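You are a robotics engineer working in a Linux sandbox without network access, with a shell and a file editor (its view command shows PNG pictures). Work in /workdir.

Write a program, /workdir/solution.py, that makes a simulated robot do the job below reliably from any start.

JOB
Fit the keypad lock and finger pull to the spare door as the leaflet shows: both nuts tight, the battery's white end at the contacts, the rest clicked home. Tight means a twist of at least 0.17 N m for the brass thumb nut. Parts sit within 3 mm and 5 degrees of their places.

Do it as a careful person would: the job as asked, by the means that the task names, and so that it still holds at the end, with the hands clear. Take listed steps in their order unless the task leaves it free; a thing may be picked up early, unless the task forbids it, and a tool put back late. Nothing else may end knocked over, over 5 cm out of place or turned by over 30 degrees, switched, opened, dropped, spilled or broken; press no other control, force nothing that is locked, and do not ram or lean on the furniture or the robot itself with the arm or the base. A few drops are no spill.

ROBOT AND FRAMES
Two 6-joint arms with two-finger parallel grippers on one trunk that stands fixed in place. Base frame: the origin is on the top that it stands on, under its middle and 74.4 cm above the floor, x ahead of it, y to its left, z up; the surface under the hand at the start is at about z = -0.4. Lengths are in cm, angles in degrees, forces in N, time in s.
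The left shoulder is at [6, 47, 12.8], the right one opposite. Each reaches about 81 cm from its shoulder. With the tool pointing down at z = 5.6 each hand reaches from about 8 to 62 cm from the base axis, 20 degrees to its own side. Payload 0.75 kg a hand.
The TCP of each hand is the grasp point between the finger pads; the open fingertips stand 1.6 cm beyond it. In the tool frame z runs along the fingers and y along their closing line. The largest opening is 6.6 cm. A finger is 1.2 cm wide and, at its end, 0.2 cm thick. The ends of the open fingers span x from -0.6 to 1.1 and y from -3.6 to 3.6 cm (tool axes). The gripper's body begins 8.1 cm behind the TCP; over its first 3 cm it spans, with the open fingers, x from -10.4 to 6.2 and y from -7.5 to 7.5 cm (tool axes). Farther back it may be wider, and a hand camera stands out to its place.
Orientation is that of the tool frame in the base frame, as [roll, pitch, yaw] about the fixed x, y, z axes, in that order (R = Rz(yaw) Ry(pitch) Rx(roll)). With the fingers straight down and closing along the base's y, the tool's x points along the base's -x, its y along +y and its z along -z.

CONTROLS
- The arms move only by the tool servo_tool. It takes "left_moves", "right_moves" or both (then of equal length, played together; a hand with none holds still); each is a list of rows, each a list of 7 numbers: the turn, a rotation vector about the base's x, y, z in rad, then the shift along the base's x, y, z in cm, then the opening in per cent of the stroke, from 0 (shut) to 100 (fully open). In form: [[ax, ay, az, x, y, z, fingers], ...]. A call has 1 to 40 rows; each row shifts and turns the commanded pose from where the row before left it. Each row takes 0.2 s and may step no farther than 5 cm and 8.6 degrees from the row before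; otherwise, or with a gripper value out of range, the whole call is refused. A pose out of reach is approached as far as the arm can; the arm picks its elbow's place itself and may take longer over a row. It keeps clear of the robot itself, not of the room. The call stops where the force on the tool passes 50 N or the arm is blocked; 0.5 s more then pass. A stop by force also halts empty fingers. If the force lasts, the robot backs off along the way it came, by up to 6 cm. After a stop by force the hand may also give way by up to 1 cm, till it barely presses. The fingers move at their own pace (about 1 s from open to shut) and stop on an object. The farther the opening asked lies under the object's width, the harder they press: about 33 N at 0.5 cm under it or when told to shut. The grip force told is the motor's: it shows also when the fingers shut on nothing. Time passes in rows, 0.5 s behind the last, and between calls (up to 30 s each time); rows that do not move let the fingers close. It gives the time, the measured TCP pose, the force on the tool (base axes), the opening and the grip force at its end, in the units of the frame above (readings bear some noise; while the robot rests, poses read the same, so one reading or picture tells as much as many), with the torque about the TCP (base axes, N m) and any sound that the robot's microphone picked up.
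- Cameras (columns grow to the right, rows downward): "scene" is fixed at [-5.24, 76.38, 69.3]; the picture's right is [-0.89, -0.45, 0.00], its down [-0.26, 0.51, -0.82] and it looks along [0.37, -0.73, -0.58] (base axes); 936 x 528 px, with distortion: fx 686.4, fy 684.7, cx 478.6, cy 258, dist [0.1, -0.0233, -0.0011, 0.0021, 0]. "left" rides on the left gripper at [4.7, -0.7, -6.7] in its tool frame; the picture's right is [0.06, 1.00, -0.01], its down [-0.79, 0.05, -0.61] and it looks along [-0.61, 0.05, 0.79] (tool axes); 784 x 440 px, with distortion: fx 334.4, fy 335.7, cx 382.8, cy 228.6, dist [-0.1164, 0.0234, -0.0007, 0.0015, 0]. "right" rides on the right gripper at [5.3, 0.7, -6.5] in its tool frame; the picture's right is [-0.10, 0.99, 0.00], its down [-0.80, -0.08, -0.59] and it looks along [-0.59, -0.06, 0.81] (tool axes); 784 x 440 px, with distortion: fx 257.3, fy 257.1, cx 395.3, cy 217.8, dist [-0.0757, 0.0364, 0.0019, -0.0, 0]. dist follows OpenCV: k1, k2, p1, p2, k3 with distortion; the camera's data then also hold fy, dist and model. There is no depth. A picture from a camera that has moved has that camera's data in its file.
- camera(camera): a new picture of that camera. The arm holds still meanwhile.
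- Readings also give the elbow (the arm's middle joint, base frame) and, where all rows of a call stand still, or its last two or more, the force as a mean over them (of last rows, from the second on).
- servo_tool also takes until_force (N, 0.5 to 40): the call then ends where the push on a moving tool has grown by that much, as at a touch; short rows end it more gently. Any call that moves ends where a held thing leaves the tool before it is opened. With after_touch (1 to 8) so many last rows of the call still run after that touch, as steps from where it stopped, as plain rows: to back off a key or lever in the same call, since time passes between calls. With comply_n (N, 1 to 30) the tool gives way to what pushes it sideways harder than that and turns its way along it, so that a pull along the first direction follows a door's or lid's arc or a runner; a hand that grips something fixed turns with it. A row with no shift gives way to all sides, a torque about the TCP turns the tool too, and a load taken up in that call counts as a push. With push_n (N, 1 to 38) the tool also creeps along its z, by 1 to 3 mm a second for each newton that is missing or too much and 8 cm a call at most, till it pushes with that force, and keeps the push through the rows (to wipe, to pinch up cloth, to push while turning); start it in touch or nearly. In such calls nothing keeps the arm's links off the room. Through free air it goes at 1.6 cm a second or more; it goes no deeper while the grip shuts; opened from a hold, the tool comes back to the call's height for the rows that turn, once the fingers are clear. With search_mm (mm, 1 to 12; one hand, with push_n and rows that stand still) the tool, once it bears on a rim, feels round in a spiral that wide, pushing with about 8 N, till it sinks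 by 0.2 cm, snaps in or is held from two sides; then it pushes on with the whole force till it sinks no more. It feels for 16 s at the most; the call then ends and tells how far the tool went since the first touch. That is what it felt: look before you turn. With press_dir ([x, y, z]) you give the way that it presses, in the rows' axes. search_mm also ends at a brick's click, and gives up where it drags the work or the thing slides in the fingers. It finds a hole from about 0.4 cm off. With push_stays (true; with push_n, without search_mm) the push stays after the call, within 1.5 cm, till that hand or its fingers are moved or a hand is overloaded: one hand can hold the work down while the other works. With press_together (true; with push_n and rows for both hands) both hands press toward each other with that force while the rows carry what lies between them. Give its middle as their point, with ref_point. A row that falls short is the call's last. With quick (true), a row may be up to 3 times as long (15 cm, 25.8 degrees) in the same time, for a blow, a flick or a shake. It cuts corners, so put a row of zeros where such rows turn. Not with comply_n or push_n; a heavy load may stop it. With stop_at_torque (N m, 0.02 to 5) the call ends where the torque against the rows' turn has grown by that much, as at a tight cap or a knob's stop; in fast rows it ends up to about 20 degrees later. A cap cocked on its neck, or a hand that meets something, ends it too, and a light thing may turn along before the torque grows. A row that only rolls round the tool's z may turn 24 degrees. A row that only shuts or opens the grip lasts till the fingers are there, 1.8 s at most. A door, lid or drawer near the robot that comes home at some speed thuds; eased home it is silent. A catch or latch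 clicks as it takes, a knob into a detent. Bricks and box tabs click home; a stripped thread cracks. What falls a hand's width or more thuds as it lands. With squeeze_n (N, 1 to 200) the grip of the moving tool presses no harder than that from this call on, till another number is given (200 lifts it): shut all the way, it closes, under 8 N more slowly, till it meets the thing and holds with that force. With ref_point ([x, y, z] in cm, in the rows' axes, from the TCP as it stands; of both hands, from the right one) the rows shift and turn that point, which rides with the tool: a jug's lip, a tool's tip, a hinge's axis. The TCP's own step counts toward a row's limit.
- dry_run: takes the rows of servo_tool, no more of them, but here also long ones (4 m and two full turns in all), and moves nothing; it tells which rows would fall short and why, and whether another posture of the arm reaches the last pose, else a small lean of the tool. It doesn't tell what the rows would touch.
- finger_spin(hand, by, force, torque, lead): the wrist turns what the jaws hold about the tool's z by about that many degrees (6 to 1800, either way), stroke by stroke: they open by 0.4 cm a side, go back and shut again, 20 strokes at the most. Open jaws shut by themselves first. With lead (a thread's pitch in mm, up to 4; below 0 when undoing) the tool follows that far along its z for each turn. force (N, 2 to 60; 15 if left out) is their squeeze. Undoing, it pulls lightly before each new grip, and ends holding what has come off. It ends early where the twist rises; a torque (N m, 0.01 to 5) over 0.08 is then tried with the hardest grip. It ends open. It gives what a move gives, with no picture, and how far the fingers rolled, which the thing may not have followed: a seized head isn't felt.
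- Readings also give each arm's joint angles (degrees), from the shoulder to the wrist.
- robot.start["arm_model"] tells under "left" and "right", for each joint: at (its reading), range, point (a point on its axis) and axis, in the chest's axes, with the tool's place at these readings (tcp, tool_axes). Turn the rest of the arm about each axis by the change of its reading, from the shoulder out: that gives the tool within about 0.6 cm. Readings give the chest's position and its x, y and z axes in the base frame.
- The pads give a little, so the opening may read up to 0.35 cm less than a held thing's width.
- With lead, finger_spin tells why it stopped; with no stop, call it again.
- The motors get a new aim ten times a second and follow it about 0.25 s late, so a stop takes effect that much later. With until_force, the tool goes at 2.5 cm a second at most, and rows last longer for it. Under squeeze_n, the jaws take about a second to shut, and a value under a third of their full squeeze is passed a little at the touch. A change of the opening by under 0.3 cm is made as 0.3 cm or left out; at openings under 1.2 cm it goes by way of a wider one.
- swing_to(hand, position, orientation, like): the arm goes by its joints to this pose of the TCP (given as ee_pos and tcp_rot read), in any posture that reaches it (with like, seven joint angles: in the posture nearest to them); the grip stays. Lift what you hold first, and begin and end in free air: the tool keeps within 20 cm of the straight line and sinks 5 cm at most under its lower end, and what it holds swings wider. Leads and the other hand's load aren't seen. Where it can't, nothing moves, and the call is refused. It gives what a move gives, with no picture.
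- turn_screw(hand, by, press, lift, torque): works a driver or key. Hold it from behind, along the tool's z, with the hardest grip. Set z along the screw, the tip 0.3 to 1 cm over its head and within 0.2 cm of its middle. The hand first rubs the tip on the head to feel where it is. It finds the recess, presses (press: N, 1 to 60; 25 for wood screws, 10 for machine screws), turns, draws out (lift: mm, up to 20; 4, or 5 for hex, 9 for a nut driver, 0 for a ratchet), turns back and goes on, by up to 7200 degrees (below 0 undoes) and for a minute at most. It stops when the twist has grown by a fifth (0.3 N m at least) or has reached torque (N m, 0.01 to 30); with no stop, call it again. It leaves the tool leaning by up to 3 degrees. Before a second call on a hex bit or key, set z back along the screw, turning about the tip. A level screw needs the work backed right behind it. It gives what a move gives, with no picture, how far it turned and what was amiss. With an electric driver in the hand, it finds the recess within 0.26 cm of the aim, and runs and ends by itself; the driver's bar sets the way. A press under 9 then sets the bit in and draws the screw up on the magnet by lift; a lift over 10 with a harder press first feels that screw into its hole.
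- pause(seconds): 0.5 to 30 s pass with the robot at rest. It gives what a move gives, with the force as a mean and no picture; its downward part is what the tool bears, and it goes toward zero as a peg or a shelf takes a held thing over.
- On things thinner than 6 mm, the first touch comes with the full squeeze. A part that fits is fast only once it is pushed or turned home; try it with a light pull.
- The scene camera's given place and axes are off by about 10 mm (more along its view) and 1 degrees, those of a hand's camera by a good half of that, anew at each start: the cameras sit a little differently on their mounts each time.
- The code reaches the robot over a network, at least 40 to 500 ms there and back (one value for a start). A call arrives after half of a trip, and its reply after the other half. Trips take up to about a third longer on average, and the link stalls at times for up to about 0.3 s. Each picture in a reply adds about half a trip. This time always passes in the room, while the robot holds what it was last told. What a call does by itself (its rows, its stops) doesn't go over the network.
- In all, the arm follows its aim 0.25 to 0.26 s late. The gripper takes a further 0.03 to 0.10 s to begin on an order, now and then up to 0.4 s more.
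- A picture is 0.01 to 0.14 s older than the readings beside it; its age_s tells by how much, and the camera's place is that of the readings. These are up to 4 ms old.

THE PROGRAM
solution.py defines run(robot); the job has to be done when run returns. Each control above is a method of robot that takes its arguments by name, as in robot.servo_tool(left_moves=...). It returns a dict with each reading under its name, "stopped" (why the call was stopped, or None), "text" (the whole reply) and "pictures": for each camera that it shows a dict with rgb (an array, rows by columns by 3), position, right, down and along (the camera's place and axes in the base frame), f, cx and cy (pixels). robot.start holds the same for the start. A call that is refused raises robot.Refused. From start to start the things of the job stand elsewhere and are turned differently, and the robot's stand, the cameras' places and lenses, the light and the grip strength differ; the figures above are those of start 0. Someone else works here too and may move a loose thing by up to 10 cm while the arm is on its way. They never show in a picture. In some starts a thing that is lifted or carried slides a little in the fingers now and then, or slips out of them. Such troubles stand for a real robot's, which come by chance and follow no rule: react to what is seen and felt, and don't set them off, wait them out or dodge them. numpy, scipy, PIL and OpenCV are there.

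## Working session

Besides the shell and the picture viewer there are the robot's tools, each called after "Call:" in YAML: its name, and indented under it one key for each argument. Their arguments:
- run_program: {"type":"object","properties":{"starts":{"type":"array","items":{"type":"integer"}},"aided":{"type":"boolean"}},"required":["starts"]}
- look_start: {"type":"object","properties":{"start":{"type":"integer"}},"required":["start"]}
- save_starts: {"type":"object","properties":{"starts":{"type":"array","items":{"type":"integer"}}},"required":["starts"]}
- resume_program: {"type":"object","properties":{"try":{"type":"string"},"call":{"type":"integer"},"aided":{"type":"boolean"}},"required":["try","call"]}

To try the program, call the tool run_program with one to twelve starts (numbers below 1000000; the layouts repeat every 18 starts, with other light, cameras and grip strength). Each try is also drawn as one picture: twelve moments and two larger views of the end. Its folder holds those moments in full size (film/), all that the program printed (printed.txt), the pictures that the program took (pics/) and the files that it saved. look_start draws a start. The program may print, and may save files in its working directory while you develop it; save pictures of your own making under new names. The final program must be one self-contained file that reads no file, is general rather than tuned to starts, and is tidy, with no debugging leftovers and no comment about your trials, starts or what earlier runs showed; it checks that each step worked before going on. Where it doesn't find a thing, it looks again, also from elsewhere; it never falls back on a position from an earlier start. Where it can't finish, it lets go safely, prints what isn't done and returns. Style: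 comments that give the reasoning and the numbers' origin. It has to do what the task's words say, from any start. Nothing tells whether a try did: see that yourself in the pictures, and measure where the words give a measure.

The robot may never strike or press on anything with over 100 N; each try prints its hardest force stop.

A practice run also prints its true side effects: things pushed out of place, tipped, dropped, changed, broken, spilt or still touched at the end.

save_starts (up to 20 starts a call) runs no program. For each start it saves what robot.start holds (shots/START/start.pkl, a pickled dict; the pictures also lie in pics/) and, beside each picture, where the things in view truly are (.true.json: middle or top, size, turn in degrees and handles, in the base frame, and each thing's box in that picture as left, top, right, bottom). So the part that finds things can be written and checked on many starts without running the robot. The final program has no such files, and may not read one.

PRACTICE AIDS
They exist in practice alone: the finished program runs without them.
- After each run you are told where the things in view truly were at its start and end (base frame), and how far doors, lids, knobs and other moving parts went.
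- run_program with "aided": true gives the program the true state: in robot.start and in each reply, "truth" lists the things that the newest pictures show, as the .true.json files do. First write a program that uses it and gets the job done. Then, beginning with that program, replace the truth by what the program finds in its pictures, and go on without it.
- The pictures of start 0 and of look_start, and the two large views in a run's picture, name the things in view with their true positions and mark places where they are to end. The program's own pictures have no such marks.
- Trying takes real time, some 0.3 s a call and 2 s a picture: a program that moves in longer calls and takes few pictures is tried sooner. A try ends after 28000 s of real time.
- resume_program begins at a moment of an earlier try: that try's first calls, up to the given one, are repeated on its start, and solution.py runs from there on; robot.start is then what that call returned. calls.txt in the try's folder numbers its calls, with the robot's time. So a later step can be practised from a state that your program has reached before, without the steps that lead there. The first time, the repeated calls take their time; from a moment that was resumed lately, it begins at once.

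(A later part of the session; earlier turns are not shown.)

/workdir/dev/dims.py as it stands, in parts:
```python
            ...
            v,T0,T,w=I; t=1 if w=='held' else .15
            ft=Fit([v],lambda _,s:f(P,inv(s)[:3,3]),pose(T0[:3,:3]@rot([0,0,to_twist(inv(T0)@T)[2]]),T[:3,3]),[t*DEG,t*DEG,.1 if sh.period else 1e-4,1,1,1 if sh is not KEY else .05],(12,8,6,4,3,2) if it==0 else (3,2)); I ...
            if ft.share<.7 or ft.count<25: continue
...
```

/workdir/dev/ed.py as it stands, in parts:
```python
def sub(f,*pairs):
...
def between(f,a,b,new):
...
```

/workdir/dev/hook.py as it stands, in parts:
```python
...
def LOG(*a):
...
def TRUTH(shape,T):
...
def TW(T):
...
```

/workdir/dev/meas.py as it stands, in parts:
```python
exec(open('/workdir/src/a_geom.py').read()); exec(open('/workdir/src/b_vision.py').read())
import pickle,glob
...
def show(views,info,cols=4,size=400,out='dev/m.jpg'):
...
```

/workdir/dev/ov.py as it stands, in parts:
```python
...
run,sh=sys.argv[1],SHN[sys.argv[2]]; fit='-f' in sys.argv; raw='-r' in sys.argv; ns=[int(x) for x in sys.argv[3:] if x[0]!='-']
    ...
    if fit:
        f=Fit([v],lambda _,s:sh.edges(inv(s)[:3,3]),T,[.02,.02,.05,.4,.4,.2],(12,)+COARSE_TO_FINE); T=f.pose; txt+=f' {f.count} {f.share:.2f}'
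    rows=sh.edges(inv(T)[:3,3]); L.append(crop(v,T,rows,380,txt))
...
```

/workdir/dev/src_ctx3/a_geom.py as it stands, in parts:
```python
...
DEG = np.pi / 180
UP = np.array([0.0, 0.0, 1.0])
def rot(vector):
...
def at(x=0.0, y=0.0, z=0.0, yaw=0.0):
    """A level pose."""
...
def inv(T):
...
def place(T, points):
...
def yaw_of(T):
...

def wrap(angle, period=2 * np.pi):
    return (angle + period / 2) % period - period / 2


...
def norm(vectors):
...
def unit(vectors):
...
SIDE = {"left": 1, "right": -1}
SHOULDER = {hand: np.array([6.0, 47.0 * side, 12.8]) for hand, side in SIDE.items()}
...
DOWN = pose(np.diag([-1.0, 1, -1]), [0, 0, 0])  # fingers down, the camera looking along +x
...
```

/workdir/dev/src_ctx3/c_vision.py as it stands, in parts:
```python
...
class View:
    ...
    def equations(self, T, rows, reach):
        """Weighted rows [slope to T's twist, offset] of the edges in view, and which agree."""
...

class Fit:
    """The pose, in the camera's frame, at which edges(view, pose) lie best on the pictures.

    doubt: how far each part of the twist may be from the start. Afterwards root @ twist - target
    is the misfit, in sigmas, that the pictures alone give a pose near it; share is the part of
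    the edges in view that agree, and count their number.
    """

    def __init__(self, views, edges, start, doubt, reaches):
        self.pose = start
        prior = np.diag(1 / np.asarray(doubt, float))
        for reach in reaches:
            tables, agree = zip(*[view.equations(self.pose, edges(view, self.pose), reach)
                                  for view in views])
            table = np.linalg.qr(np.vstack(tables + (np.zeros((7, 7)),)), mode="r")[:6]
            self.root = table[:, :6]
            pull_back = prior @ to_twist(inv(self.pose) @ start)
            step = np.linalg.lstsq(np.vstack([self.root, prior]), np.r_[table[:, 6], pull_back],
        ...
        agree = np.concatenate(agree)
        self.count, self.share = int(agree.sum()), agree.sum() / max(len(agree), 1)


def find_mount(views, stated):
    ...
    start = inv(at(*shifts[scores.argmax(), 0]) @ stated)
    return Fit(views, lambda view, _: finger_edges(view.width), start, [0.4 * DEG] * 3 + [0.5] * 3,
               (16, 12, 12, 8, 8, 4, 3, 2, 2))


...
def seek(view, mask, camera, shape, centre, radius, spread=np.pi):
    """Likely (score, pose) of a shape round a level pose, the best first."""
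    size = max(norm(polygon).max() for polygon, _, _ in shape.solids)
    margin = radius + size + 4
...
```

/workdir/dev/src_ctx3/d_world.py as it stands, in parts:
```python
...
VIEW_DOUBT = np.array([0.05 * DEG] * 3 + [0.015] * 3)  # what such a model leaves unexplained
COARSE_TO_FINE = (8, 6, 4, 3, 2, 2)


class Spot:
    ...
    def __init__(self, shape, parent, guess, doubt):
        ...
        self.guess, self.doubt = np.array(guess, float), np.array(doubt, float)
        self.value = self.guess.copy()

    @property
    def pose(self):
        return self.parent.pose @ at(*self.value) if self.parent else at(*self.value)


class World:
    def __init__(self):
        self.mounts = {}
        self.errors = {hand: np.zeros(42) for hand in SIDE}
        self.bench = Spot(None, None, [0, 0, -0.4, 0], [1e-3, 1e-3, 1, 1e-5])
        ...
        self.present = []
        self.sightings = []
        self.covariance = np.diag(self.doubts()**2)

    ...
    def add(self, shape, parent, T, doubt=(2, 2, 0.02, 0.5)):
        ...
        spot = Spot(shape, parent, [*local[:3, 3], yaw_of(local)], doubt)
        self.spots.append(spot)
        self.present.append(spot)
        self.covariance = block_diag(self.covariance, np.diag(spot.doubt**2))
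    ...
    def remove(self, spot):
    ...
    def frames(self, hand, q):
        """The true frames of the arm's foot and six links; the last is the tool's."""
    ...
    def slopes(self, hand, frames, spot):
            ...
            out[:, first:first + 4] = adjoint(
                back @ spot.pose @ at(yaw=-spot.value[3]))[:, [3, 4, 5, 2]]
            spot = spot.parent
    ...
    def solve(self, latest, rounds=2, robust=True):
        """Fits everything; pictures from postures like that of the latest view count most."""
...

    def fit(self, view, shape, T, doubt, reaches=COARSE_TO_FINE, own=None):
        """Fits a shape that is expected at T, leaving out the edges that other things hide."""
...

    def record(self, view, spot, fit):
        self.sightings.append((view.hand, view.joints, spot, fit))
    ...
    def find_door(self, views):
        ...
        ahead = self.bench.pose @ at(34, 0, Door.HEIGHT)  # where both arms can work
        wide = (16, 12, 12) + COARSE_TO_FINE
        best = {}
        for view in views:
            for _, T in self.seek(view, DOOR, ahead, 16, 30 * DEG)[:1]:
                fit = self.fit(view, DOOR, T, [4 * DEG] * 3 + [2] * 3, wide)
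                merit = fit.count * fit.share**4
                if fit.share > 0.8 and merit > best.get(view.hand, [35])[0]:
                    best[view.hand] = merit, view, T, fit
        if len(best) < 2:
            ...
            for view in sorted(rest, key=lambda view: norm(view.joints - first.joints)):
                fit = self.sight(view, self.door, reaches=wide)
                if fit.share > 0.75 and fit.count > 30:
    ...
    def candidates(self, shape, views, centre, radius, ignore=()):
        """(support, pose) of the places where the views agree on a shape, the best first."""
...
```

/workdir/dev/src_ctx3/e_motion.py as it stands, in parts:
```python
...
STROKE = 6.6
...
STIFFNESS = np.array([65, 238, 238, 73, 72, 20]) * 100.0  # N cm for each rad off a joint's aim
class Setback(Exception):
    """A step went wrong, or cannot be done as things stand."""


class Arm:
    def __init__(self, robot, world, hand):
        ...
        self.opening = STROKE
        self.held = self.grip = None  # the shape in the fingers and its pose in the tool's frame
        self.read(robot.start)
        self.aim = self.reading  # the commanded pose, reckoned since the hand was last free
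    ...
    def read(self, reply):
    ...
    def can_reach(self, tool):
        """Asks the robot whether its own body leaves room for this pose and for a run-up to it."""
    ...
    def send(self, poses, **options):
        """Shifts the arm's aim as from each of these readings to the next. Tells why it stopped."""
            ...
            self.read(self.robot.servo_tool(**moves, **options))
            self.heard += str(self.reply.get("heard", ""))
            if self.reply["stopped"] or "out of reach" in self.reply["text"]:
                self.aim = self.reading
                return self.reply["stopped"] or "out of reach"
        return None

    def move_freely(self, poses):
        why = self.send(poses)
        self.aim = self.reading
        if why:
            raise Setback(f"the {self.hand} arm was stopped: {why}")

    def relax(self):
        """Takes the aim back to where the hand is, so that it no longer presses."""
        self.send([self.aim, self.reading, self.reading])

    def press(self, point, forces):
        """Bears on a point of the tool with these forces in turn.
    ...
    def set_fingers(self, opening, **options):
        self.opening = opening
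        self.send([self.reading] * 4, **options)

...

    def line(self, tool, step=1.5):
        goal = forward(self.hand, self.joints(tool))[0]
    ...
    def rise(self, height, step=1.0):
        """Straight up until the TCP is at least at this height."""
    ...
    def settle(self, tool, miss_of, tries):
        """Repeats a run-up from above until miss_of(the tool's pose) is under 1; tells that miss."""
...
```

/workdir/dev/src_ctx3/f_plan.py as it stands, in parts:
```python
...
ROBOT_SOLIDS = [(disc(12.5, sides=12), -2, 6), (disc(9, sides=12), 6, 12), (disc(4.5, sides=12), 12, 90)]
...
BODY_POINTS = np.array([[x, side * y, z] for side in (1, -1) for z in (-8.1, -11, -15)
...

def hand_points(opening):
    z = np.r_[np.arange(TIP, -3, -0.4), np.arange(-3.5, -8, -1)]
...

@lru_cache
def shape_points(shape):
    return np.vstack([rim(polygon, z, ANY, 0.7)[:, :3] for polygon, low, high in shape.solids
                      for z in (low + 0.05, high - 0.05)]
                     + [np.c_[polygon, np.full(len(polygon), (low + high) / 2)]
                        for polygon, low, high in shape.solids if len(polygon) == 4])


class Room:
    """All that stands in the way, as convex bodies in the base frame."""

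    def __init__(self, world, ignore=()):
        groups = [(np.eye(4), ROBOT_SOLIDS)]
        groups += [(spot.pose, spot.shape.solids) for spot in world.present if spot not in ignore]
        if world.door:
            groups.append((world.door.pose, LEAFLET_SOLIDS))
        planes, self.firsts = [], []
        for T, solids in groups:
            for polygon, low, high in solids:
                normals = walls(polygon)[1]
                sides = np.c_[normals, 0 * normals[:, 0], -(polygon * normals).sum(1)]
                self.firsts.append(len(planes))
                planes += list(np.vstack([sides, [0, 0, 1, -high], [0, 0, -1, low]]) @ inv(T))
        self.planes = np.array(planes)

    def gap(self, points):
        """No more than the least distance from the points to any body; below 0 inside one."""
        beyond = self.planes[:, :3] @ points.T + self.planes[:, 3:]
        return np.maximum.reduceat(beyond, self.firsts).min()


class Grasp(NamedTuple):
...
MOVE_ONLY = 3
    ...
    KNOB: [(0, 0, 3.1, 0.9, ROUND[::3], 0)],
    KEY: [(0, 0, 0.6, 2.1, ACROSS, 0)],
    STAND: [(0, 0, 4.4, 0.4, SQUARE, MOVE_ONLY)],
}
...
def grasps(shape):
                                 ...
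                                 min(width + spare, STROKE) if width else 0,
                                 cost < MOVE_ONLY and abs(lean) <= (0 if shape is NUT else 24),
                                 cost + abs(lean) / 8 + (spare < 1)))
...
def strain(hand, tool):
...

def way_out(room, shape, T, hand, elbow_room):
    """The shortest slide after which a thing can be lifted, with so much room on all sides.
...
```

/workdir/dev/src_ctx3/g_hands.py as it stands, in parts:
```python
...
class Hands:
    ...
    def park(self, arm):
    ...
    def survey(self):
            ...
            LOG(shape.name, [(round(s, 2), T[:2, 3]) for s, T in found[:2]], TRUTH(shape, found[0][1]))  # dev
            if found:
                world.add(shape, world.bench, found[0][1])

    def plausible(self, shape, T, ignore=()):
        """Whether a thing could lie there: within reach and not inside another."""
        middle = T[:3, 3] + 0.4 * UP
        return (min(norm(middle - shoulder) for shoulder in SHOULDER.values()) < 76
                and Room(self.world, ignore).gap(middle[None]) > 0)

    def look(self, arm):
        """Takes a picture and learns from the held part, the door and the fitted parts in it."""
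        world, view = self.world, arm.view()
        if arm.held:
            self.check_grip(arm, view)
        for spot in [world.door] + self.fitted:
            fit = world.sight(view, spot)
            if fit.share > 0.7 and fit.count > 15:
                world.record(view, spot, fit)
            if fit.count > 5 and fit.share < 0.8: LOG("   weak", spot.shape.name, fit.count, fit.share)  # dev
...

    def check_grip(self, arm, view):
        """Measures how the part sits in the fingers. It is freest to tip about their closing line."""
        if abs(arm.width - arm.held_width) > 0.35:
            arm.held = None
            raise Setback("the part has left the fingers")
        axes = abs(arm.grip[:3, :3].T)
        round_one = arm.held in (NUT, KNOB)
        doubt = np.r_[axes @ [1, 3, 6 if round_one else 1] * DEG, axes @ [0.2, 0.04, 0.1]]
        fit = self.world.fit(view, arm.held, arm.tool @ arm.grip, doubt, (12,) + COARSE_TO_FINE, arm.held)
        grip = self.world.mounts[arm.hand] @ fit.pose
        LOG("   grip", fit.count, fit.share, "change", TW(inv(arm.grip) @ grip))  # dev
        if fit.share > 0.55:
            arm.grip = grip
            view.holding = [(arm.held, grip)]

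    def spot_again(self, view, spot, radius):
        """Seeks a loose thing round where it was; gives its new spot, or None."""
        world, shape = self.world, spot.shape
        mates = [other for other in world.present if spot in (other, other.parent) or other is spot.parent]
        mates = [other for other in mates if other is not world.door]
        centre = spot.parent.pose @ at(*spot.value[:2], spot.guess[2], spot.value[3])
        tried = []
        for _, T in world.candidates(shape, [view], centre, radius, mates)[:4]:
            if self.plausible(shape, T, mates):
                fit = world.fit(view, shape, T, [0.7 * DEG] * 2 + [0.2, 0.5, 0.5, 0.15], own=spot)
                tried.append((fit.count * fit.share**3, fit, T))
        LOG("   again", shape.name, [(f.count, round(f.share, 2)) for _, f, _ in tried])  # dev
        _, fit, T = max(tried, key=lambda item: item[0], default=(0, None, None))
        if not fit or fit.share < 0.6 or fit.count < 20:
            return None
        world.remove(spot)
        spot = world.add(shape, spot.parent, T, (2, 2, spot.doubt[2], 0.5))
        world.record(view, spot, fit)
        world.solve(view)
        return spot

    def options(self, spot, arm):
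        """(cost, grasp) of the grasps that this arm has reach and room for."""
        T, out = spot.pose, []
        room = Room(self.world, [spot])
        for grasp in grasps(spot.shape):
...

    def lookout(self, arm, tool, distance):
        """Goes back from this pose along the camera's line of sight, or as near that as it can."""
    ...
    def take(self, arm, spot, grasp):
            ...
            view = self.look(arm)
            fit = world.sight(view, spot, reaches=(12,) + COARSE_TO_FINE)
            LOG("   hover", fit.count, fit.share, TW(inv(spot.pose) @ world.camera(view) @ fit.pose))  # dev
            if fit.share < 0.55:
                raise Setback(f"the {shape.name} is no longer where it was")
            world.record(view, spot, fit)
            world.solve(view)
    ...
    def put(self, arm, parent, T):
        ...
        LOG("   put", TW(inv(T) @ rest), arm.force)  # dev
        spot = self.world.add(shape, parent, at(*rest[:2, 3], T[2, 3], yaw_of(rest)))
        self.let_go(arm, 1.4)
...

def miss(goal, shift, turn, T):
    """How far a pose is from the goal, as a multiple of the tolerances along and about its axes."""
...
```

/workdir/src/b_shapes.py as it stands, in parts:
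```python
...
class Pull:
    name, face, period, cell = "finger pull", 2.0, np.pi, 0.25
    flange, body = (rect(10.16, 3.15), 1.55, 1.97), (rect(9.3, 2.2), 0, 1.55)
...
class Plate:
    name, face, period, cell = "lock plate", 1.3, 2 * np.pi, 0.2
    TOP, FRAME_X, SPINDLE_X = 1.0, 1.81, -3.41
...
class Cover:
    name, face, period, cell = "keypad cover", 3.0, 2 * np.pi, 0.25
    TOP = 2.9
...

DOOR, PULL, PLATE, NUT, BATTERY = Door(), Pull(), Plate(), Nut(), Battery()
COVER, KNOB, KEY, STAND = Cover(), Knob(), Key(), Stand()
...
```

View /workdir/dev/m.jpg

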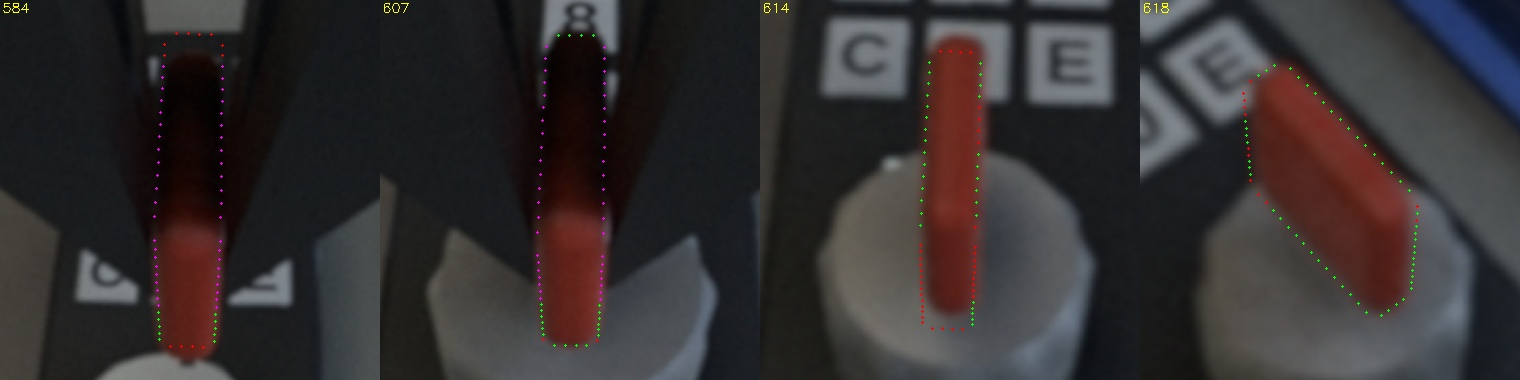

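```bash
cd /workdir && cat > /tmp/p.py <<'E'
exec(open('/workdir/dev/ed.py').read())
# ---- shapes
sub('b_shapes.py','''DOOR, PULL, PLATE, NUT, BATTERY = Door()''','''@lru_cache
def shape_points(shape):
    return np.vstack([rim(polygon, z, ANY, 0.7)[:, :3] for polygon, low, high in shape.solids
                      for z in (low + 0.05, high - 0.05)]
                     + [np.c_[polygon, np.full(len(polygon), (low + high) / 2)]
                        for polygon, low, high in shape.solids if len(polygon) == 4])


def radius_of(shape):
    return max(norm(polygon).max() for polygon, _, _ in shape.solids)


class Tipped:
    """A shape that leans or lies on another face, in a level frame under its middle."""
    period = 2 * np.pi

    def __init__(self, shape, rotation):
        points = shape_points(shape) @ rotation.T
        low, size = points.min(0), np.ptp(points, axis=0)
        self.shape, self.inner = shape, pose(rotation, -low - size * [0.5, 0.5, 0])
        self.solids = [(rect(*size[:2]), 0, size[2])]
        self.face, self.cell = 0.6 * size[2], shape.cell

    def edges(self, eye):
        rows = self.shape.edges(place(inv(self.inner), eye))
        turn = self.inner[:3, :3].T
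        return np.c_[place(self.inner, rows[:, :3]), rows[:, 3:6] @ turn, rows[:, 6:9] @ turn,
                     rows[:, 9:]]


DOOR, PULL, PLATE, NUT, BATTERY = Door()''')
between('f_plan.py','@lru_cache\ndef shape_points','class Room','')
sub('a_geom.py','''def wrap(angle''','''def tilt_of(T):
    return np.arccos(np.clip(T[2, 2], -1, 1))


def wrap(angle''')
# ---- vision
between('c_vision.py','class Fit:','            table = np.linalg.qr','''class Fit:
    """The pose, in a camera's frame, at which a shape's edges lie best on some pictures.

    shots: for each picture its view, that camera's frame as seen in it, and edges(eye). doubt: how
    far each part of the twist may be from the start. Afterwards root @ twist - target is the
    misfit, in sigmas, that the pictures alone give a pose near this one; share is the part of the
    edges in view that agree, and count their number.
    """

    def __init__(self, shots, start, doubt, reaches):
        self.pose = start
        prior = np.diag(1 / np.asarray(doubt, float))
        for reach in reaches:
            seen = [frame @ self.pose for _, frame, _ in shots]
            tables, agree = zip(*[view.equations(T, edges(inv(T)[:3, 3]), reach)
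                                  for (view, _, edges), T in zip(shots, seen)])
''')
sub('c_vision.py','''agree.sum() / max(len(agree), 1)
''','''float(agree.sum() / max(len(agree), 1))
        self.merit = self.count * self.share**3
''','''    return Fit(views, lambda view, _: finger_edges(view.width), start, [0.4 * DEG] * 3 + [0.5] * 3,
               (16, 12, 12, 8, 8, 4, 3, 2, 2))''','''    shots = [(view, np.eye(4), lambda _, width=view.width: finger_edges(width)) for view in views]
    return Fit(shots, start, [0.4 * DEG] * 3 + [0.5] * 3, (16, 12, 12, 8, 8, 4, 3, 2, 2))''',
'size = max(norm(polygon).max() for polygon, _, _ in shape.solids)','size = radius_of(shape)')
# ---- world
sub('d_world.py','''COARSE_TO_FINE = (8, 6, 4, 3, 2, 2)
''','''NEAR_REACHES = (8, 6, 4, 3, 2, 2)  # how far, in pixels, edges are sought in each round of a fit
WIDE_REACHES = (16, 12, 12) + NEAR_REACHES
''','''        self.value = self.guess.copy()

    @property
    def pose(self):
        return self.parent.pose @ at(*self.value) if self.parent else at(*self.value)
''','''        self.value = self.guess.copy()
        self.tilt = np.eye(4)

    @property
    def level(self):
        return self.parent.pose @ at(*self.value) if self.parent else at(*self.value)

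    @property
    def pose(self):
        return self.level @ self.tilt
''','''        self.spots.append(spot)
''','''        spot.tilt = inv(spot.level) @ T
        self.spots.append(spot)
''','back @ spot.pose @ at(yaw','back @ spot.level @ at(yaw')
between('d_world.py','    def fit(self, view','    def record','''    def fit(self, views, shape, T, doubt, reaches=NEAR_REACHES, own=None):
        """Fits a shape that is expected at T, leaving out the edges that other things hide."""
        def edges(view, eye):
            others = [(spot.shape, spot.pose) for spot in self.present if spot is not own]
            others += [(held, self.tool(view.hand, view.joints) @ grip)
                       for held, grip in view.holding if held is not own]
            rows = shape.edges(eye)
            for other, where in others:
                shift = inv(where) @ T
                # What a thing stands on or in touches its edges and must not count as hiding them.
                margin = -0.1 if other is DOOR or shift[2, 3] > 0.25 else 0.12
                rows = rows[~hidden(place(shift, rows[:, :3]), place(shift, eye), other.solids, margin)]
            return rows

        camera = self.camera(views[0])
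        shots = [(view, inv(self.camera(view)) @ camera, partial(edges, view)) for view in views]
        turns = [1, 1, 1 if shape.period else 1e-4, 1, 1, 1]
        fit = Fit(shots, inv(camera) @ T, np.multiply(doubt, turns), reaches)
        fit.root = fit.root * turns
        return fit

    def sight(self, view, spot, reaches=NEAR_REACHES):
        """Fits a spot's shape in a view, with as much freedom as there is doubt about it."""
        slopes = self.slopes(view.hand, self.frames(view.hand, view.joints), spot)
        doubt = np.sqrt(np.diag(slopes @ self.covariance @ slopes.T)) + 5 * VIEW_DOUBT
        return self.fit([view], spot.shape, spot.pose, doubt, reaches, spot)

''')
sub('d_world.py','''        wide = (16, 12, 12) + COARSE_TO_FINE
''','','''self.fit(view, DOOR, T, [4 * DEG] * 3 + [2] * 3, wide)
                merit = fit.count * fit.share**4
                if fit.share > 0.8 and merit > best.get(view.hand, [35])[0]:
                    best[view.hand] = merit,''','''self.fit([view], DOOR, T, [4 * DEG] * 3 + [2] * 3, WIDE_REACHES)
                if fit.share > 0.8 and fit.merit > best.get(view.hand, [40])[0]:
                    best[view.hand] = fit.merit,''','reaches=wide)','WIDE_REACHES)')
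# ---- motion
sub('e_motion.py','''        self.held = self.grip = None  # the shape in the fingers and its pose in the tool's frame
''','''        # The shape in the fingers, its pose in the tool's frame, and its width.
        self.held = self.grip = self.held_width = None
''','''            self.heard += str(self.reply.get("heard", ""))
            if self.reply["stopped"] or "out of reach" in self.reply["text"]:
                self.aim = self.reading
                return self.reply["stopped"] or "out of reach"
        return None
''','''            self.heard += str(self.reply.get("heard", ""))
            why = self.reply["stopped"] or ("out of reach" in self.reply["text"] and "out of reach")
            if why:
                self.aim = self.reading
            if self.held and abs(self.width - self.held_width) > 0.3:
                self.lose_hold()
            if why:
                return why
        return None

    def lose_hold(self):
        shape, self.held = self.held, None
        self.world.lost[shape] = self.tool @ self.grip
        LOG("   SLIP", shape.name, self.held_width, self.width, (self.tool @ self.grip)[:3, 3])  # dev
        raise Setback(f"the {shape.name} has slipped from the fingers")
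''','''    def line(self, tool''','''    def roll(self, angle, shift=(0, 0, 0), **options):
        shares = np.linspace(0, 1, int(abs(angle) / (7 * DEG)) + 2)
        return self.send([pose(rot(self.reading[:3, 2] * angle * share), np.multiply(shift, share))
                          for share in shares], **options)

    def line(self, tool''','''        self.send([self.reading] * 4, **options)''','''        self.send([self.reading] * 3, **options)''')
sub('d_world.py','''        self.sightings = []
''','''        self.lost = {}  # the shapes that have to be sought, and where each was last
        self.sightings = []
''')
# ---- plan
sub('f_plan.py','''        groups = [(np.eye(4), ROBOT_SOLIDS)]
''','''        # The bench counts as a little lower than it is, for the fingertips have to go down to it.
        groups = [(np.eye(4), ROBOT_SOLIDS), (world.bench.pose, [(rect(300, 300), -50, -0.7)])]
''','''    KEY: [(0, 0, 0.6, 2.1, ACROSS, 0)],''','''    KEY: [(0, 0, 0.6, 2.1, ACROSS, 0), (0, 0, 2.4, 2.1, ALONG, 0)],''',
'''cost < MOVE_ONLY and abs(lean) <= (0 if shape is NUT else 24),''','''cost < MOVE_ONLY and abs(lean) <= 24,''',
'STAND: [(0, 0, 4.4, 0.4, SQUARE, MOVE_ONLY)]','STAND: [(0, 0, 4.4, 0.4, SQUARE, 0)]')
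between('f_plan.py','def way_out','','''def grasp_cost(room, hand, T, grasp):
    """The cost of this grasp on a thing at T; infinite without reach or room for it."""
    tool = T @ grasp.tool
    cost = grasp.cost + max(strain(hand, tool), strain(hand, tool @ at(z=-3)))
    if cost == np.inf:
        return cost
    gap = min(room.gap(place(tool, hand_points(grasp.opening))), room.gap(place(tool, BODY_POINTS)) - 1)
    return cost + 6 * max(0, 0.7 - gap) if gap > 0.1 else np.inf


def way_out(room, hand, shape, T, grasp):
    """The shortest slide after which a thing can be lifted; None if there is none."""
    points = place(T, shape_points(shape))
    grown = points + np.c_[unit(points[:, :2] - T[:2, 3]) * 0.3, 0 * points[:, 0]]
    column = np.vstack([grown + lift * UP for lift in (0.6, 1.8, 3)])

    def can_lift(slide):
        return grasp.width or any(grasp_cost(room, hand, at(*slide) @ T, other) < 4
                                  for other in grasps(shape) if other.fits)

    if room.gap(column) > 0.2 and grasp.width:
        return np.zeros(3)
    # The spindle and the contacts may rest against the door's edge, and the pull fills the gap
    # under it: so only what is lower than that gap, or well higher, has to keep clear.
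    heights = points[:, 2] - T[2, 3]
    sliding = np.vstack([points[(heights < 1.9) | (heights > 2.4)],
                         place(T @ grasp.tool, hand_points(grasp.opening))])
    least = min(room.gap(sliding) - 0.03, 0.25)
    ways = [np.array([np.cos(angle), np.sin(angle), 0]) for angle in np.arange(24) * 15 * DEG]
    for distance in np.arange(1, 16.0):
        ways = [way for way in ways if room.gap(sliding + distance * way) > least
                and strain(hand, at(*distance * way) @ T @ grasp.tool) < np.inf]
        gaps = [room.gap(column + distance * way) for way in ways]
        for i in np.argsort(gaps)[::-1]:
            if gaps[i] > 0.7 and can_lift(distance * ways[i]):
                return distance * ways[i]
    return None
''')
sub('f_plan.py','def hand_points','@lru_cache\ndef hand_points')
# ---- hands
sub('g_hands.py','''            if found:
                world.add(shape, world.bench, found[0][1])
''','''            if found:
                self.note(shape, world.bench, found[0][1])

    def note(self, shape, parent, T, height_doubt=0.02):
        """Enters a loose thing. The key is taken to be where its stand is, until it is fitted."""
        if shape is STAND and KEY not in [spot.shape for spot in self.fitted]:
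            for key in self.loose(KEY):
                self.world.remove(key)
            self.note(KEY, parent, T @ at(z=Stand.KEY_FOOT))
        return self.world.add(shape, parent, T, (2, 2, height_doubt, 0.5))

    def loose(self, *shapes):
        return [spot for spot in self.world.present if spot.shape in shapes and spot not in self.fitted]

    def mates(self, shape):
        """The spots that are in the same place as this shape, and so do not hide or block it."""
        return self.loose(KEY, STAND) if shape in (KEY, STAND) else []
''','''        middle = T[:3, 3] + 0.4 * UP
''','''        middle = place(T, [0, 0, 0.7])
''')
between('g_hands.py','    def check_grip','    def lookout','''    def check_grip(self, arm, view):
        """Measures how the part sits in the fingers: it may have slid, or tipped about their line."""
        if abs(arm.width - arm.held_width) > 0.3:
            arm.lose_hold()
        axes = abs(arm.grip[:3, :3].T)
        round_one = arm.held in (NUT, KNOB)
        doubt = np.r_[axes @ [1, 3, 6 if round_one else 1] * DEG, axes @ [0.1, 0.04, 0.15]]
        best = None
        for drop, tip in product((0, 0.4, 0.8, -0.4), (0, 8, -8)):
            start = at(z=-drop) @ arm.tool @ pose(rot([0, tip * DEG, 0]), UP) @ at(z=-1) @ arm.grip
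            fit = self.world.fit([view], arm.held, start, doubt, WIDE_REACHES[2:], arm.held)
            if best is None or fit.share > best.share + 0.08:
                best = fit
            if best.share > 0.85:
                break
        grip = self.world.mounts[arm.hand] @ best.pose
        LOG("   grip", best.count, best.share, "change", TW(at(z=-1) @ grip @ inv(arm.grip) @ at(z=1)))  # dev
        if best.share > 0.55:
            arm.grip = grip
            view.holding = [(arm.held, grip)]

    def spot_again(self, view, spot, radius):
        """Seeks a loose thing round where it was; gives its new spot, or None."""
        world, shape = self.world, spot.shape
        mates = [spot] + self.mates(shape)
        centre = at(z=spot.guess[2] - spot.value[2]) @ spot.level
        starts = [centre @ spot.tilt]
        for _, T in world.candidates(shape, [view], centre, radius, mates)[:4]:
            if self.plausible(shape, T, mates):
                starts.append(named_like(shape, T, centre))
        doubt = [0.7 * DEG] * 2 + [0.2, 0.5, 0.5, 0.15]
        fits = [world.fit([view], shape, T, doubt, own=spot) for T in starts]
        LOG("   again", shape.name, [(f.count, round(f.share, 2)) for f in fits])  # dev
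        fit, T = max(zip(fits, starts), key=lambda pair: pair[0].merit)
        if fit.share < 0.6 or fit.count < 20:
            return None
        world.remove(spot)
        spot = self.note(shape, spot.parent, T, spot.doubt[2])
        world.record(view, spot, fit)
        world.solve(view, 3)
        return spot

    def lose(self, spot):
        self.world.remove(spot)
        self.world.lost[spot.shape] = spot.pose
        raise Setback(f"the {spot.shape.name} is no longer where it was")

    def views_of(self, point, distance):
        """Three pictures of a place from different sides, with the nearer hand."""
        arm = min(self.arms.values(), key=lambda arm: norm(point - SHOULDER[arm.hand]))
        self.make_way_for(arm)
        arm.opening = STROKE
        x, y, _ = point - SHOULDER[arm.hand]
        return [self.lookout(arm, at(*point, np.arctan2(y, x) + turn * DEG) @ DOWN, distance)
                for turn in (-70, 0, 70)]

    def levels(self, point, radius):
        """The heights that a thing could be lying at round this point."""
        door = self.world.door.pose
        beyond = (abs(place(inv(door), point)[:2] - Door.leaf.mean(0)) - np.ptp(Door.leaf, axis=0) / 2).max()
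        heights = [self.world.bench.pose[2, 3]] * (beyond > -radius) + [door[2, 3]] * (beyond < radius)
        return heights + [spot.pose[2, 3] + spot.shape.TOP for spot in self.fitted
                          if spot.shape in (PLATE, COVER) and norm(spot.pose[:2, 3] - point[:2]) < radius + 8][-1:]

    def guesses(self, shape, views, point, radius, tips):
        """Likely poses of a thing on any level, tipped by any of these turns; the best first."""
        found, mates = [], self.mates(shape)
        for height, tip in product(self.levels(point, radius), tips):
            lying = Tipped(shape, rot(np.multiply(tip, DEG))) if any(tip) else shape
            inner = lying.inner if any(tip) else np.eye(4)
            foot = Stand.KEY_FOOT if lying is KEY else 0
            each = self.world.candidates(lying, views, at(*point[:2], height + foot), radius, mates)
            found += [(support, T @ inner) for support, T in each[:8]
                      if self.plausible(shape, T @ inner, mates)][:2]
        return [T for _, T in sorted(found, key=lambda item: -item[0])]

    def leads(self, shape, last):
        """Places worth a close look: where the thing was last, then what ever wider views show."""
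        if last is not None:
            point = np.r_[last[:2, 3], max(self.levels(last[:3, 3], 1))]
            yield point
            wide = self.guesses(shape, self.views_of(point, 22), point, 18, FACES)
            yield from apart([T[:3, 3] for T in wide], 2)
        for arm in self.arms.values():
            middle = np.array([28, 20 * SIDE[arm.hand], 0])
            wide = self.guesses(shape, self.overview(arm), middle, 40, FACES[:2])
            yield from apart([T[:3, 3] for T in wide], 3)

    def search(self, shape):
        """Finds a thing that has fallen, was moved or was never seen, however it lies."""
        world = self.world
        last = world.lost.get(shape)
        for point in self.leads(shape, last):
            views = self.views_of(point, 9 + 0.7 * radius_of(shape))
            starts = self.guesses(shape, views, point, 7, FACES + LEANS)[:16]
            fits = [world.fit(views, shape, T, [0.15] * 3 + [0.7] * 3, WIDE_REACHES) for T in starts]
            fits.sort(key=lambda fit: -fit.merit)
            LOG("   search", shape.name, point, [(f.count, round(f.share, 2), round(tilt_of(world.camera(views[0]) @ f.pose) / DEG)) for f in fits[:6]])  # dev
            for fit in fits:
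                T = world.camera(views[0]) @ fit.pose
                if fit.share > 0.6 and fit.count > 50 and self.plausible(shape, T, self.mates(shape)):
                    LOG("   found", T[:3, 3], TRUTH(shape, T))  # dev
                    world.lost.pop(shape, None)
                    parent = world.door if T[2, 3] > world.door.pose[2, 3] - 2 else world.bench
                    if tilt_of(T) < 4 * DEG:
                        T = named_like(shape, at(*T[:3, 3], yaw_of(T)), T if last is None else last)
                    return self.note(shape, parent, T, 0.1)
        raise Impasse(f"the {shape.name} was not found")

    def locate(self, shape):
        spots = self.loose(shape)
        return spots[-1] if spots and shape not in self.world.lost else self.search(shape)

''')
sub('g_hands.py','''KIT = (''','''# How a thing may lie after a fall, as turns from upright in degrees.
FACES = [(0, 0, 0), (90, 0, 0), (-90, 0, 0), (180, 0, 0)]
LEANS = [(25, 0, 0), (-25, 0, 0), (0, 18, 0), (0, -18, 0), (55, 0, 0)]
KIT = (''','reaches=(12,) + COARSE_TO_FINE)','WIDE_REACHES[2:])','''                raise Setback(f"the {shape.name} is no longer where it was")
            world.record''','''                self.lose(spot)
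            world.record''','''        world.remove(spot)

    def let_go''','''        for taken in [spot] + (self.loose(KEY) if shape is STAND else []):
            world.remove(taken)

    def let_go''','spot = self.world.add(shape, parent, at(*rest[:2, 3], T[2, 3], yaw_of(rest)))','spot = self.note(shape, parent, at(*rest[:2, 3], T[2, 3], yaw_of(rest)))',
'''def miss(goal''','''def named_like(shape, T, other):
    """Of the turns in which a thing at T looks the same, the one nearest to another pose."""
    turn = yaw_of(other) - yaw_of(T)
    return T @ at(yaw=turn - (wrap(turn, shape.period) if shape.period else 0))


def apart(points, count):
    """The first few of these points that lie well away from each other."""
    out = []
    for point in points:
        if all(norm(point[:2] - other[:2]) > 5 for other in out):
            out.append(point)
    return out[:count]


def miss(goal''')
sub('e_motion.py','''    """A step went wrong, or cannot be done as things stand."""
''','''    """A step went wrong, and is worth another try."""


class Impasse(Exception):
    """The job cannot go on."""
''')
E
python /tmp/p.py; cat > src/h_job.py <<'E'
# ------------------------------------------------------------------------------------------
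# The job, in the leaflet's order.
# ------------------------------------------------------------------------------------------


class Seat(NamedTuple):
    """Where a part goes. Heights are those of the part above its final place."""
    parent: Spot
    local: np.ndarray  # the part's final pose on the parent
    mouth: float  # the height at which a part that is off to one side is stopped
    clear: float  # the height from which it is free to move sideways
    rest: float = 0  # the height down to which the fingers can bring it
    thumb: tuple = None  # if it clicks home: a point on it where a fingertip may press

    @property
    def pose(self):
        return self.parent.pose @ self.local


PLAY = 0.08  # about half of what the lead-ins of the kit's parts take up
# The aims of successive tries, round where the seat is seen.
NUDGES = 0.13 * np.array([(0, 0), (0, 0), (1, 0), (-1, 0), (0, 1), (0, -1), (2, 0), (-2, 0)])
PUSHES = (10, 17, 24, 30, 35, 40)  # N; a catch takes 32 at most, and the arm stops at 50
SWING = 38 * DEG  # to each side; farther round, a finger meets the spindle or the contacts
TIGHT = 0.17 + 0.12 + 0.09  # N m: what is asked, the most that the wrist's friction reads, a margin


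class Job(Hands):
    def __init__(self, robot):
        super().__init__(robot)
        self.stand_home = None  # where the key's stand belongs, while it is away from there

    def attempt(self, step, *arguments):
        """Does a step, and after a setback backs off and does it anew."""
        for _ in range(8):
            try:
                return step(*arguments)
            except Setback as setback:
                why = str(setback)
                print(f"Trying again: {why}.")
                LOG("  !!", why)  # dev
                self.back_off()
        raise Impasse(why)

    def back_off(self):
        """Frees both hands. A part that one of them still holds is set down on the door."""
        for arm in self.arms.values():
            try:
                arm.relax()
                if not arm.held and arm.width > arm.opening + 0.2:
                    self.let_go(arm)
                arm.rise(min(arm.tool[2, 3] + 4, self.world.bench.pose[2, 3] + 18), 0.5)
                if arm.held:
                    self.put(arm, self.world.door, self.relay_pose(arm))
            except Setback as why:
                print(f"While backing off, {why}.")
                LOG("  !!! backing off", why)  # dev

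    def choose(self, spot, goals):
        """The arm and grasp to take a thing with, and whether they also bring it to a goal."""
        room, choices = Room(self.world, [spot] + self.mates(spot.shape)), []
        for arm, grasp in product(self.arms.values(), grasps(spot.shape)):
            cost = grasp_cost(room, arm.hand, spot.pose, grasp)
            if cost < np.inf:
                there = min(strain(arm.hand, at(z=4) @ T @ grasp.tool) for T in goals)
                direct = grasp.fits and there < np.inf
                detour = 20 if spot.parent is self.world.door else 7
                choices.append((cost + (there + grasp.cost if direct else detour), arm, grasp, direct))
        for _, arm, grasp, direct in sorted(choices, key=lambda choice: choice[0]):
            slide = self.slide_for(arm, spot, grasp)
            if slide is not None and arm.can_reach(spot.pose @ grasp.tool):
                return arm, grasp, direct
        raise Impasse(f"no hand can get the {spot.shape.name} out from where it lies")

    def slide_for(self, arm, spot, grasp):
        if spot.shape is KEY or spot.parent is self.world.door:
            return np.zeros(3)
        room = Room(self.world, [spot] + self.mates(spot.shape))
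        return way_out(room, arm.hand, spot.shape, spot.pose, grasp)

    def relay_pose(self, arm):
        """A free place on the door that both arms reach."""
        world, room, choices = self.world, Room(self.world), []
        points = shape_points(arm.held)
        for x, y, turn in product((-14, -12, -10), range(-16, 10, 2), range(0, 360, 30)):
            local = at(x, y, 0, turn * DEG)
            T = world.door.pose @ local
            cost = strain(arm.hand, at(z=3) @ T @ inv(arm.grip))
            cost += max(norm(T[:2, 3] - shoulder[:2]) for shoulder in SHOULDER.values()) / 2
            if cost < np.inf and place(local, points)[:, 0].min() > -16.5:
                choices.append((cost, T))
        around = np.vstack([points * [1.2, 1.5, 1] + 0.1 * UP, np.c_[disc(8), np.full(24, 0.15)],
                            place(inv(arm.grip), BODY_POINTS) - 2 * UP])
        for _, T in sorted(choices, key=lambda choice: choice[0]):
            if room.gap(place(T, around)) > 0.1:
                return T
        raise Impasse("there is no free place on the door")

    def fetch(self, shape, goals):
        """Ends with the thing lifted, in a hand that can bring it to one of these poses."""
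        for _ in range(8):
            spot = self.locate(shape)
            arm, grasp, direct = self.choose(spot, goals)
            LOG(" fetch", shape.name, arm.hand, direct, spot.pose[:3, 3], TW(grasp.tool @ DOWN))  # dev
            if shape is KEY and not direct:
                # The key cannot stand by itself, so it changes hands together with its stand.
                spot = self.locate(STAND)
                arm, grasp, _ = self.choose(spot, [self.world.door.pose @ at(-12)])
            if self.pick_up(arm, spot, grasp):
                if direct:
                    return arm
                self.put(arm, self.world.door, self.relay_pose(arm))
        raise Setback(f"the {shape.name} could not be brought within reach")

    def pick_up(self, arm, spot, grasp):
        """Lifts a thing. False if it turns out to lie otherwise, or was only dragged clear."""
        world, shape, was = self.world, spot.shape, spot.pose
        self.make_way_for(arm)
        arm.opening = STROKE
        view = self.lookout(arm, was @ grasp.tool, 7 + 0.65 * radius_of(shape))
        spot = self.spot_again(view, spot, 2.5) or self.spot_again(view, spot, 13) or self.lose(spot)
        room = Room(world, [spot] + self.mates(shape))
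        slide = self.slide_for(arm, spot, grasp)
        if (miss(was, [1.5] * 3, 15 * DEG, spot.pose) > 1 or slide is None
                or grasp_cost(room, arm.hand, spot.pose, grasp) == np.inf):
            return False
        self.take(arm, spot, grasp)
        if shape is STAND and self.stand_home is None:
            self.stand_home = spot.level
        if slide.any():
            start = arm.tool
            arm.shift(slide + 0.5 * unit(slide), 0.6)
            moved = arm.tool[:3, 3] - start[:3, 3]
            LOG("   slid", slide, moved, arm.force)  # dev
            if not grasp.width or moved @ unit(slide) < norm(slide) - 0.7:
                self.note(shape, spot.parent, at(*moved[:2]) @ spot.pose)
                arm.relax()
                self.let_go(arm, grasp.opening - arm.width)
                return False
        arm.rise(arm.tool[2, 3] + 2, 0.5)
        return True

    def fit(self, shape, seat):
        """Brings a part to its seat, presses it home if it clicks, and sees that it sits there."""
        LOG("==", shape.name)  # dev
        turns = np.arange(0, 359, shape.period / DEG) if shape.period else (0, 180, -25, 25, 155, 205)
        seats = [seat._replace(local=seat.local @ at(yaw=turn * DEG)) for turn in turns]
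        arm = self.fetch(shape, [each.pose for each in seats])
        seat = min(seats, key=lambda each: strain(arm.hand, at(z=4) @ each.pose @ inv(arm.grip))
                   + 3 * abs(each.local[0, 1]))
        arm.heard = ""
        self.lower_into(arm, seat)
        clicked = "snap" in arm.heard
        if seat.thumb and not seat.rest and not clicked:
            clicked = self.push_home(arm, arm.grip[:3, 3])
        arm.relax()
        self.let_go(arm)
        spot = self.inspect(arm, shape, seat, clicked)
        if seat.thumb and not clicked:
            self.attempt(self.press_on, spot.pose @ at(*seat.thumb))
            self.world.remove(self.fitted.pop())
            spot = self.inspect(arm, shape, seat, True)
        return spot

    def lower_into(self, arm, seat):
        """Lowers the held part lightly, time and again, until it passes the mouth of its seat."""
        def offset():
            return inv(seat.pose) @ arm.tool @ arm.grip

        def miss_of(tool):
            turn = np.minimum(2 * DEG, [1, 0.15 / radius_of(arm.held), PLAY / radius_of(arm.held)])
            return miss(seat.pose @ hover, [PLAY, PLAY, 0.3], turn, tool @ arm.grip)

        self.travel(arm, at(z=seat.clear + 2.5) @ seat.pose @ inv(arm.grip))
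        self.look(arm)
        for nudge in NUDGES:
            hover = at(*nudge, seat.clear + 0.45)
            for _ in range(3):
                arm.settle(seat.pose @ hover @ inv(arm.grip), miss_of, 4)
                self.look(arm)
                if miss_of(arm.tool) < 1.4:
                    break
            LOG("   above", nudge, TW(offset()), arm.force)  # dev
            arm.shift([0, 0, seat.mouth - 0.5 - offset()[2, 3]], 0.2)
            if offset()[2, 3] < seat.mouth - 0.2:
                arm.shift([0, 0, seat.rest - 0.25 - offset()[2, 3]], 0.2)
            self.look(arm)
            LOG("   down", TW(offset()), "tool", (inv(arm.tool) @ seat.pose)[:3, :3] @ offset()[:3, 3], arm.force, TRUTH(arm.held, arm.tool @ arm.grip))  # dev
            entered = offset()[2, 3] < min(seat.mouth - 0.25, seat.rest + 0.6)
            if "snap" in arm.heard or entered and norm(offset()[:2, 3]) < 0.45:
                return
            arm.relax()
            arm.shift([0, 0, seat.clear + 1.2 - offset()[2, 3]], 0.3)
        raise Setback(f"the {arm.held.name} does not go into its seat")

    def push_home(self, arm, point):
        """Presses ever harder on this point of the tool, until the catch is heard."""
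        for force in PUSHES:
            if "snap" in arm.heard or arm.press(point, [[0, 0, 4 - force]] + [[0, 0, -force]] * 4):
                break
        LOG("   pushed", arm.force, arm.heard)  # dev
        return "snap" in arm.heard

    def reach_onto(self, T, opening, swing=0):
        """Brings a hand's fingertips down to T, leaning outward only as far as its reach asks."""
        choices = []
        for arm, turn, lean in product(self.arms.values(), (0, np.pi), range(0, 15, 2)):
            axis = unit(np.cross(T[:3, 3] - SHOULDER[arm.hand], UP))
            tool = (pose(rot(axis * lean * DEG) @ T[:3, :3], T[:3, 3]) @ at(yaw=turn) @ DOWN
                    @ at(-PAD_X, 0, -TIP))
            cost = max(strain(arm.hand, at(z=1) @ tool @ at(yaw=side * swing)) for side in (-1, 1))
            choices.append((cost + lean, arm, tool))
        _, arm, tool = min(choices, key=lambda choice: choice[0])
        self.make_way_for(arm)
        arm.set_fingers(opening)
        self.travel(arm, tool @ at(z=-4))
        hover = tool @ at(z=-2.2)
        arm.settle(hover, partial(miss, hover, [0.2, 0.15, 0.4], 2 * DEG), 5)
        arm.heard = ""
        arm.shift(tool[:3, 2] * (inv(arm.tool) @ tool)[2, 3], 0.35)
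        return arm, tool

    def press_on(self, T):
        arm, _ = self.reach_onto(at(z=-0.2) @ T, 0)
        clicked = self.push_home(arm, [0.35, 0, TIP])
        arm.relax()
        arm.rise(arm.tool[2, 3] + 4, 0.5)
        if not clicked:
            raise Setback("the part did not click home")

    def inspect(self, arm, shape, seat, clicked):
        """Measures a part on its seat from two sides. One that does not sit there is sought anew."""
        world = self.world
        spot = world.add(shape, seat.parent, seat.pose @ at(z=0.6 * (shape is NUT)), (0.1, 0.1, 0.2, 0.03))
        self.fitted.append(spot)
        self.make_way_for(arm)
        tool = at(*spot.pose[:2, 3], spot.pose[2, 3] + shape.face, yaw_of(arm.tool @ DOWN)) @ DOWN
        arm.opening = STROKE
        views = [self.lookout(arm, tool @ at(yaw=turn * DEG * SIDE[arm.hand]), distance)
                 for distance, turn in ((7, 0), (10, 45))]
        share = max(world.sight(view, spot).share for view in views)
        LOG("  seated", shape.name, share, spot.value - spot.guess, TRUTH(shape, spot.pose))  # dev
        if not clicked and (share < 0.6 or norm((spot.value - spot.guess)[:3]) > 0.5):
            self.lose(self.fitted.pop())
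        return spot

    def tighten(self, nut):
        """Runs a nut down in short strokes with a light grip, then draws it tight with a hard one."""
        opening = 3.4
        arm, tool = self.reach_onto(nut.parent.pose @ at(*nut.value[:2], Plate.TOP + 0.65), opening, SWING)
        for stroke in range(60):
            # The joints creep with every stroke, so the way back also brings the hand into line.
            drift = tool[:3, 3] + PAD_X * tool[:3, 0] - place(arm.tool, [PAD_X / 2, 0, 0])
            arm.roll(-SWING - yaw_of(inv(tool) @ arm.tool), 0.4 * drift)
            arm.set_fingers(0, squeeze_n=18)
            if abs(arm.width - 2.4) > 0.3:
                break
            stopped = arm.roll(SWING - yaw_of(inv(tool) @ arm.tool), stop_at_torque=0.13)
            if stroke % 8 == 0 or stopped: LOG("   stroke", stroke, drift, arm.force, arm.width, self.twist(arm))  # dev
            # The thread is 0.6 cm long, or some 28 strokes; later the pads may only be slipping.
            if (stopped or stroke > 32) and self.draw_tight(arm):
                arm.set_fingers(opening)
                self.let_go(arm, 0)
                return
            arm.set_fingers(opening, squeeze_n=200)
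        arm.set_fingers(opening, squeeze_n=200)
        raise Setback("the thumb nut did not come tight")

    def twist(self, arm):
        """The torque against turning clockwise, as a mean of three readings."""
        moments = [arm.robot.pause(seconds=0.5)[arm.hand + "_moment"] for _ in range(3)]
        return -np.mean(moments, axis=0) @ arm.reading[:3, 2]

    def draw_tight(self, arm):
        """Winds the wrist up in small steps. True once the nut holds against the torque."""
        arm.set_fingers(0, squeeze_n=200)
        for _ in range(20):
            missing = TIGHT - self.twist(arm)
            LOG("   twist", TIGHT - missing, arm.q[5] / DEG)  # dev
            if missing < 0:
                return True
            arm.roll((missing + 0.1) * 100 / STIFFNESS[5])
        return False

    def return_stand(self):
        if self.stand_home is not None:
            LOG("== return stand")  # dev
            self.put(self.fetch(STAND, [self.stand_home]), self.world.bench, self.stand_home)
            self.stand_home = None

    def assemble(self):
        """Does the leaflet's steps, and yields after each."""
        self.attempt(self.survey)
        door = self.world.door
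        fit = partial(self.attempt, self.fit)
        # The fingertips meet the door before the pull is down, so it is pressed in afterwards.
        yield fit(PULL, Seat(door, at(z=-1.55), 1.55, 1.55, 0.6, thumb=(0, 0, 0.45)))
        plate = fit(PLATE, Seat(door, at(0, Door.LOCK_Y), Door.STUD_TOP, Door.STUD_TOP))
        yield plate
        for x in (-Door.STUD_X, Door.STUD_X):
            # A nut drops over the stud's plain tip and rests on the thread, 0.6 cm up.
            nut = fit(NUT, Seat(plate, at(x, 0, Plate.TOP), 1.2, 1.2, 0.6))
            yield self.attempt(self.tighten, nut)
        yield fit(BATTERY, Seat(plate, at(Plate.FRAME_X, 0, Plate.TOP), 0.6, 0.7, thumb=(0, 0, 1.75)))
        yield fit(COVER, Seat(plate, at(z=0.3), 0.7, 1.5, thumb=(-1, 0, Cover.TOP)))
        knob = fit(KNOB, Seat(plate, at(Plate.SPINDLE_X, 0, 3.35), 1.05, 1.05, thumb=(0, 0.6, 2.5)))
        yield knob
        yield fit(KEY, Seat(knob, at(z=1.45), 1.05, 1.2, thumb=(0, 0, 3.85)))
        yield self.attempt(self.return_stand)


STEPS = ("finger pull", "lock plate", "near nut", "far nut", "battery", "keypad cover", "knob", "key",
         "key stand back in its place")


def run(robot):
    job, done = Job(robot), 0
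    try:
        for _ in job.assemble():
            done += 1
    except (Impasse, robot.Refused) as why:
        print(f"Stopping: {why}.")
        LOG("  !!!! stop", why)  # dev
    try:
        job.back_off()
        for arm in job.arms.values():
            job.park(arm)
    except (Setback, Impasse, robot.Refused) as why:
        print(f"The hands could not be parked: {why}.")
    print("Not done: " + ", ".join(STEPS[done:]) + "." if STEPS[done:] else "The lock and the pull are fitted.")
E
sed -i 's/COARSE_TO_FINE/NEAR_REACHES/' dev/ov.py; python - <<'E'
import re
for f in ('dev/ov.py','dev/dims.py','dev/dims2.py'):
    s=open('/workdir/'+f).read()
    s=s.replace("Fit([v],lambda _,s:sh.edges(inv(s)[:3,3]),","Fit([(v,np.eye(4),sh.edges)],").replace("Fit([v],lambda _,s:f(P,inv(s)[:3,3]),","Fit([(v,np.eye(4),lambda e:f(P,e))],")
    open('/workdir/'+f,'w').write(s)
E
grep -n COARSE src/*; python dev/build.py; python -m pyflakes solution.py 2>&1 | head
```

```text
python3.13: No module named pyflakes
```

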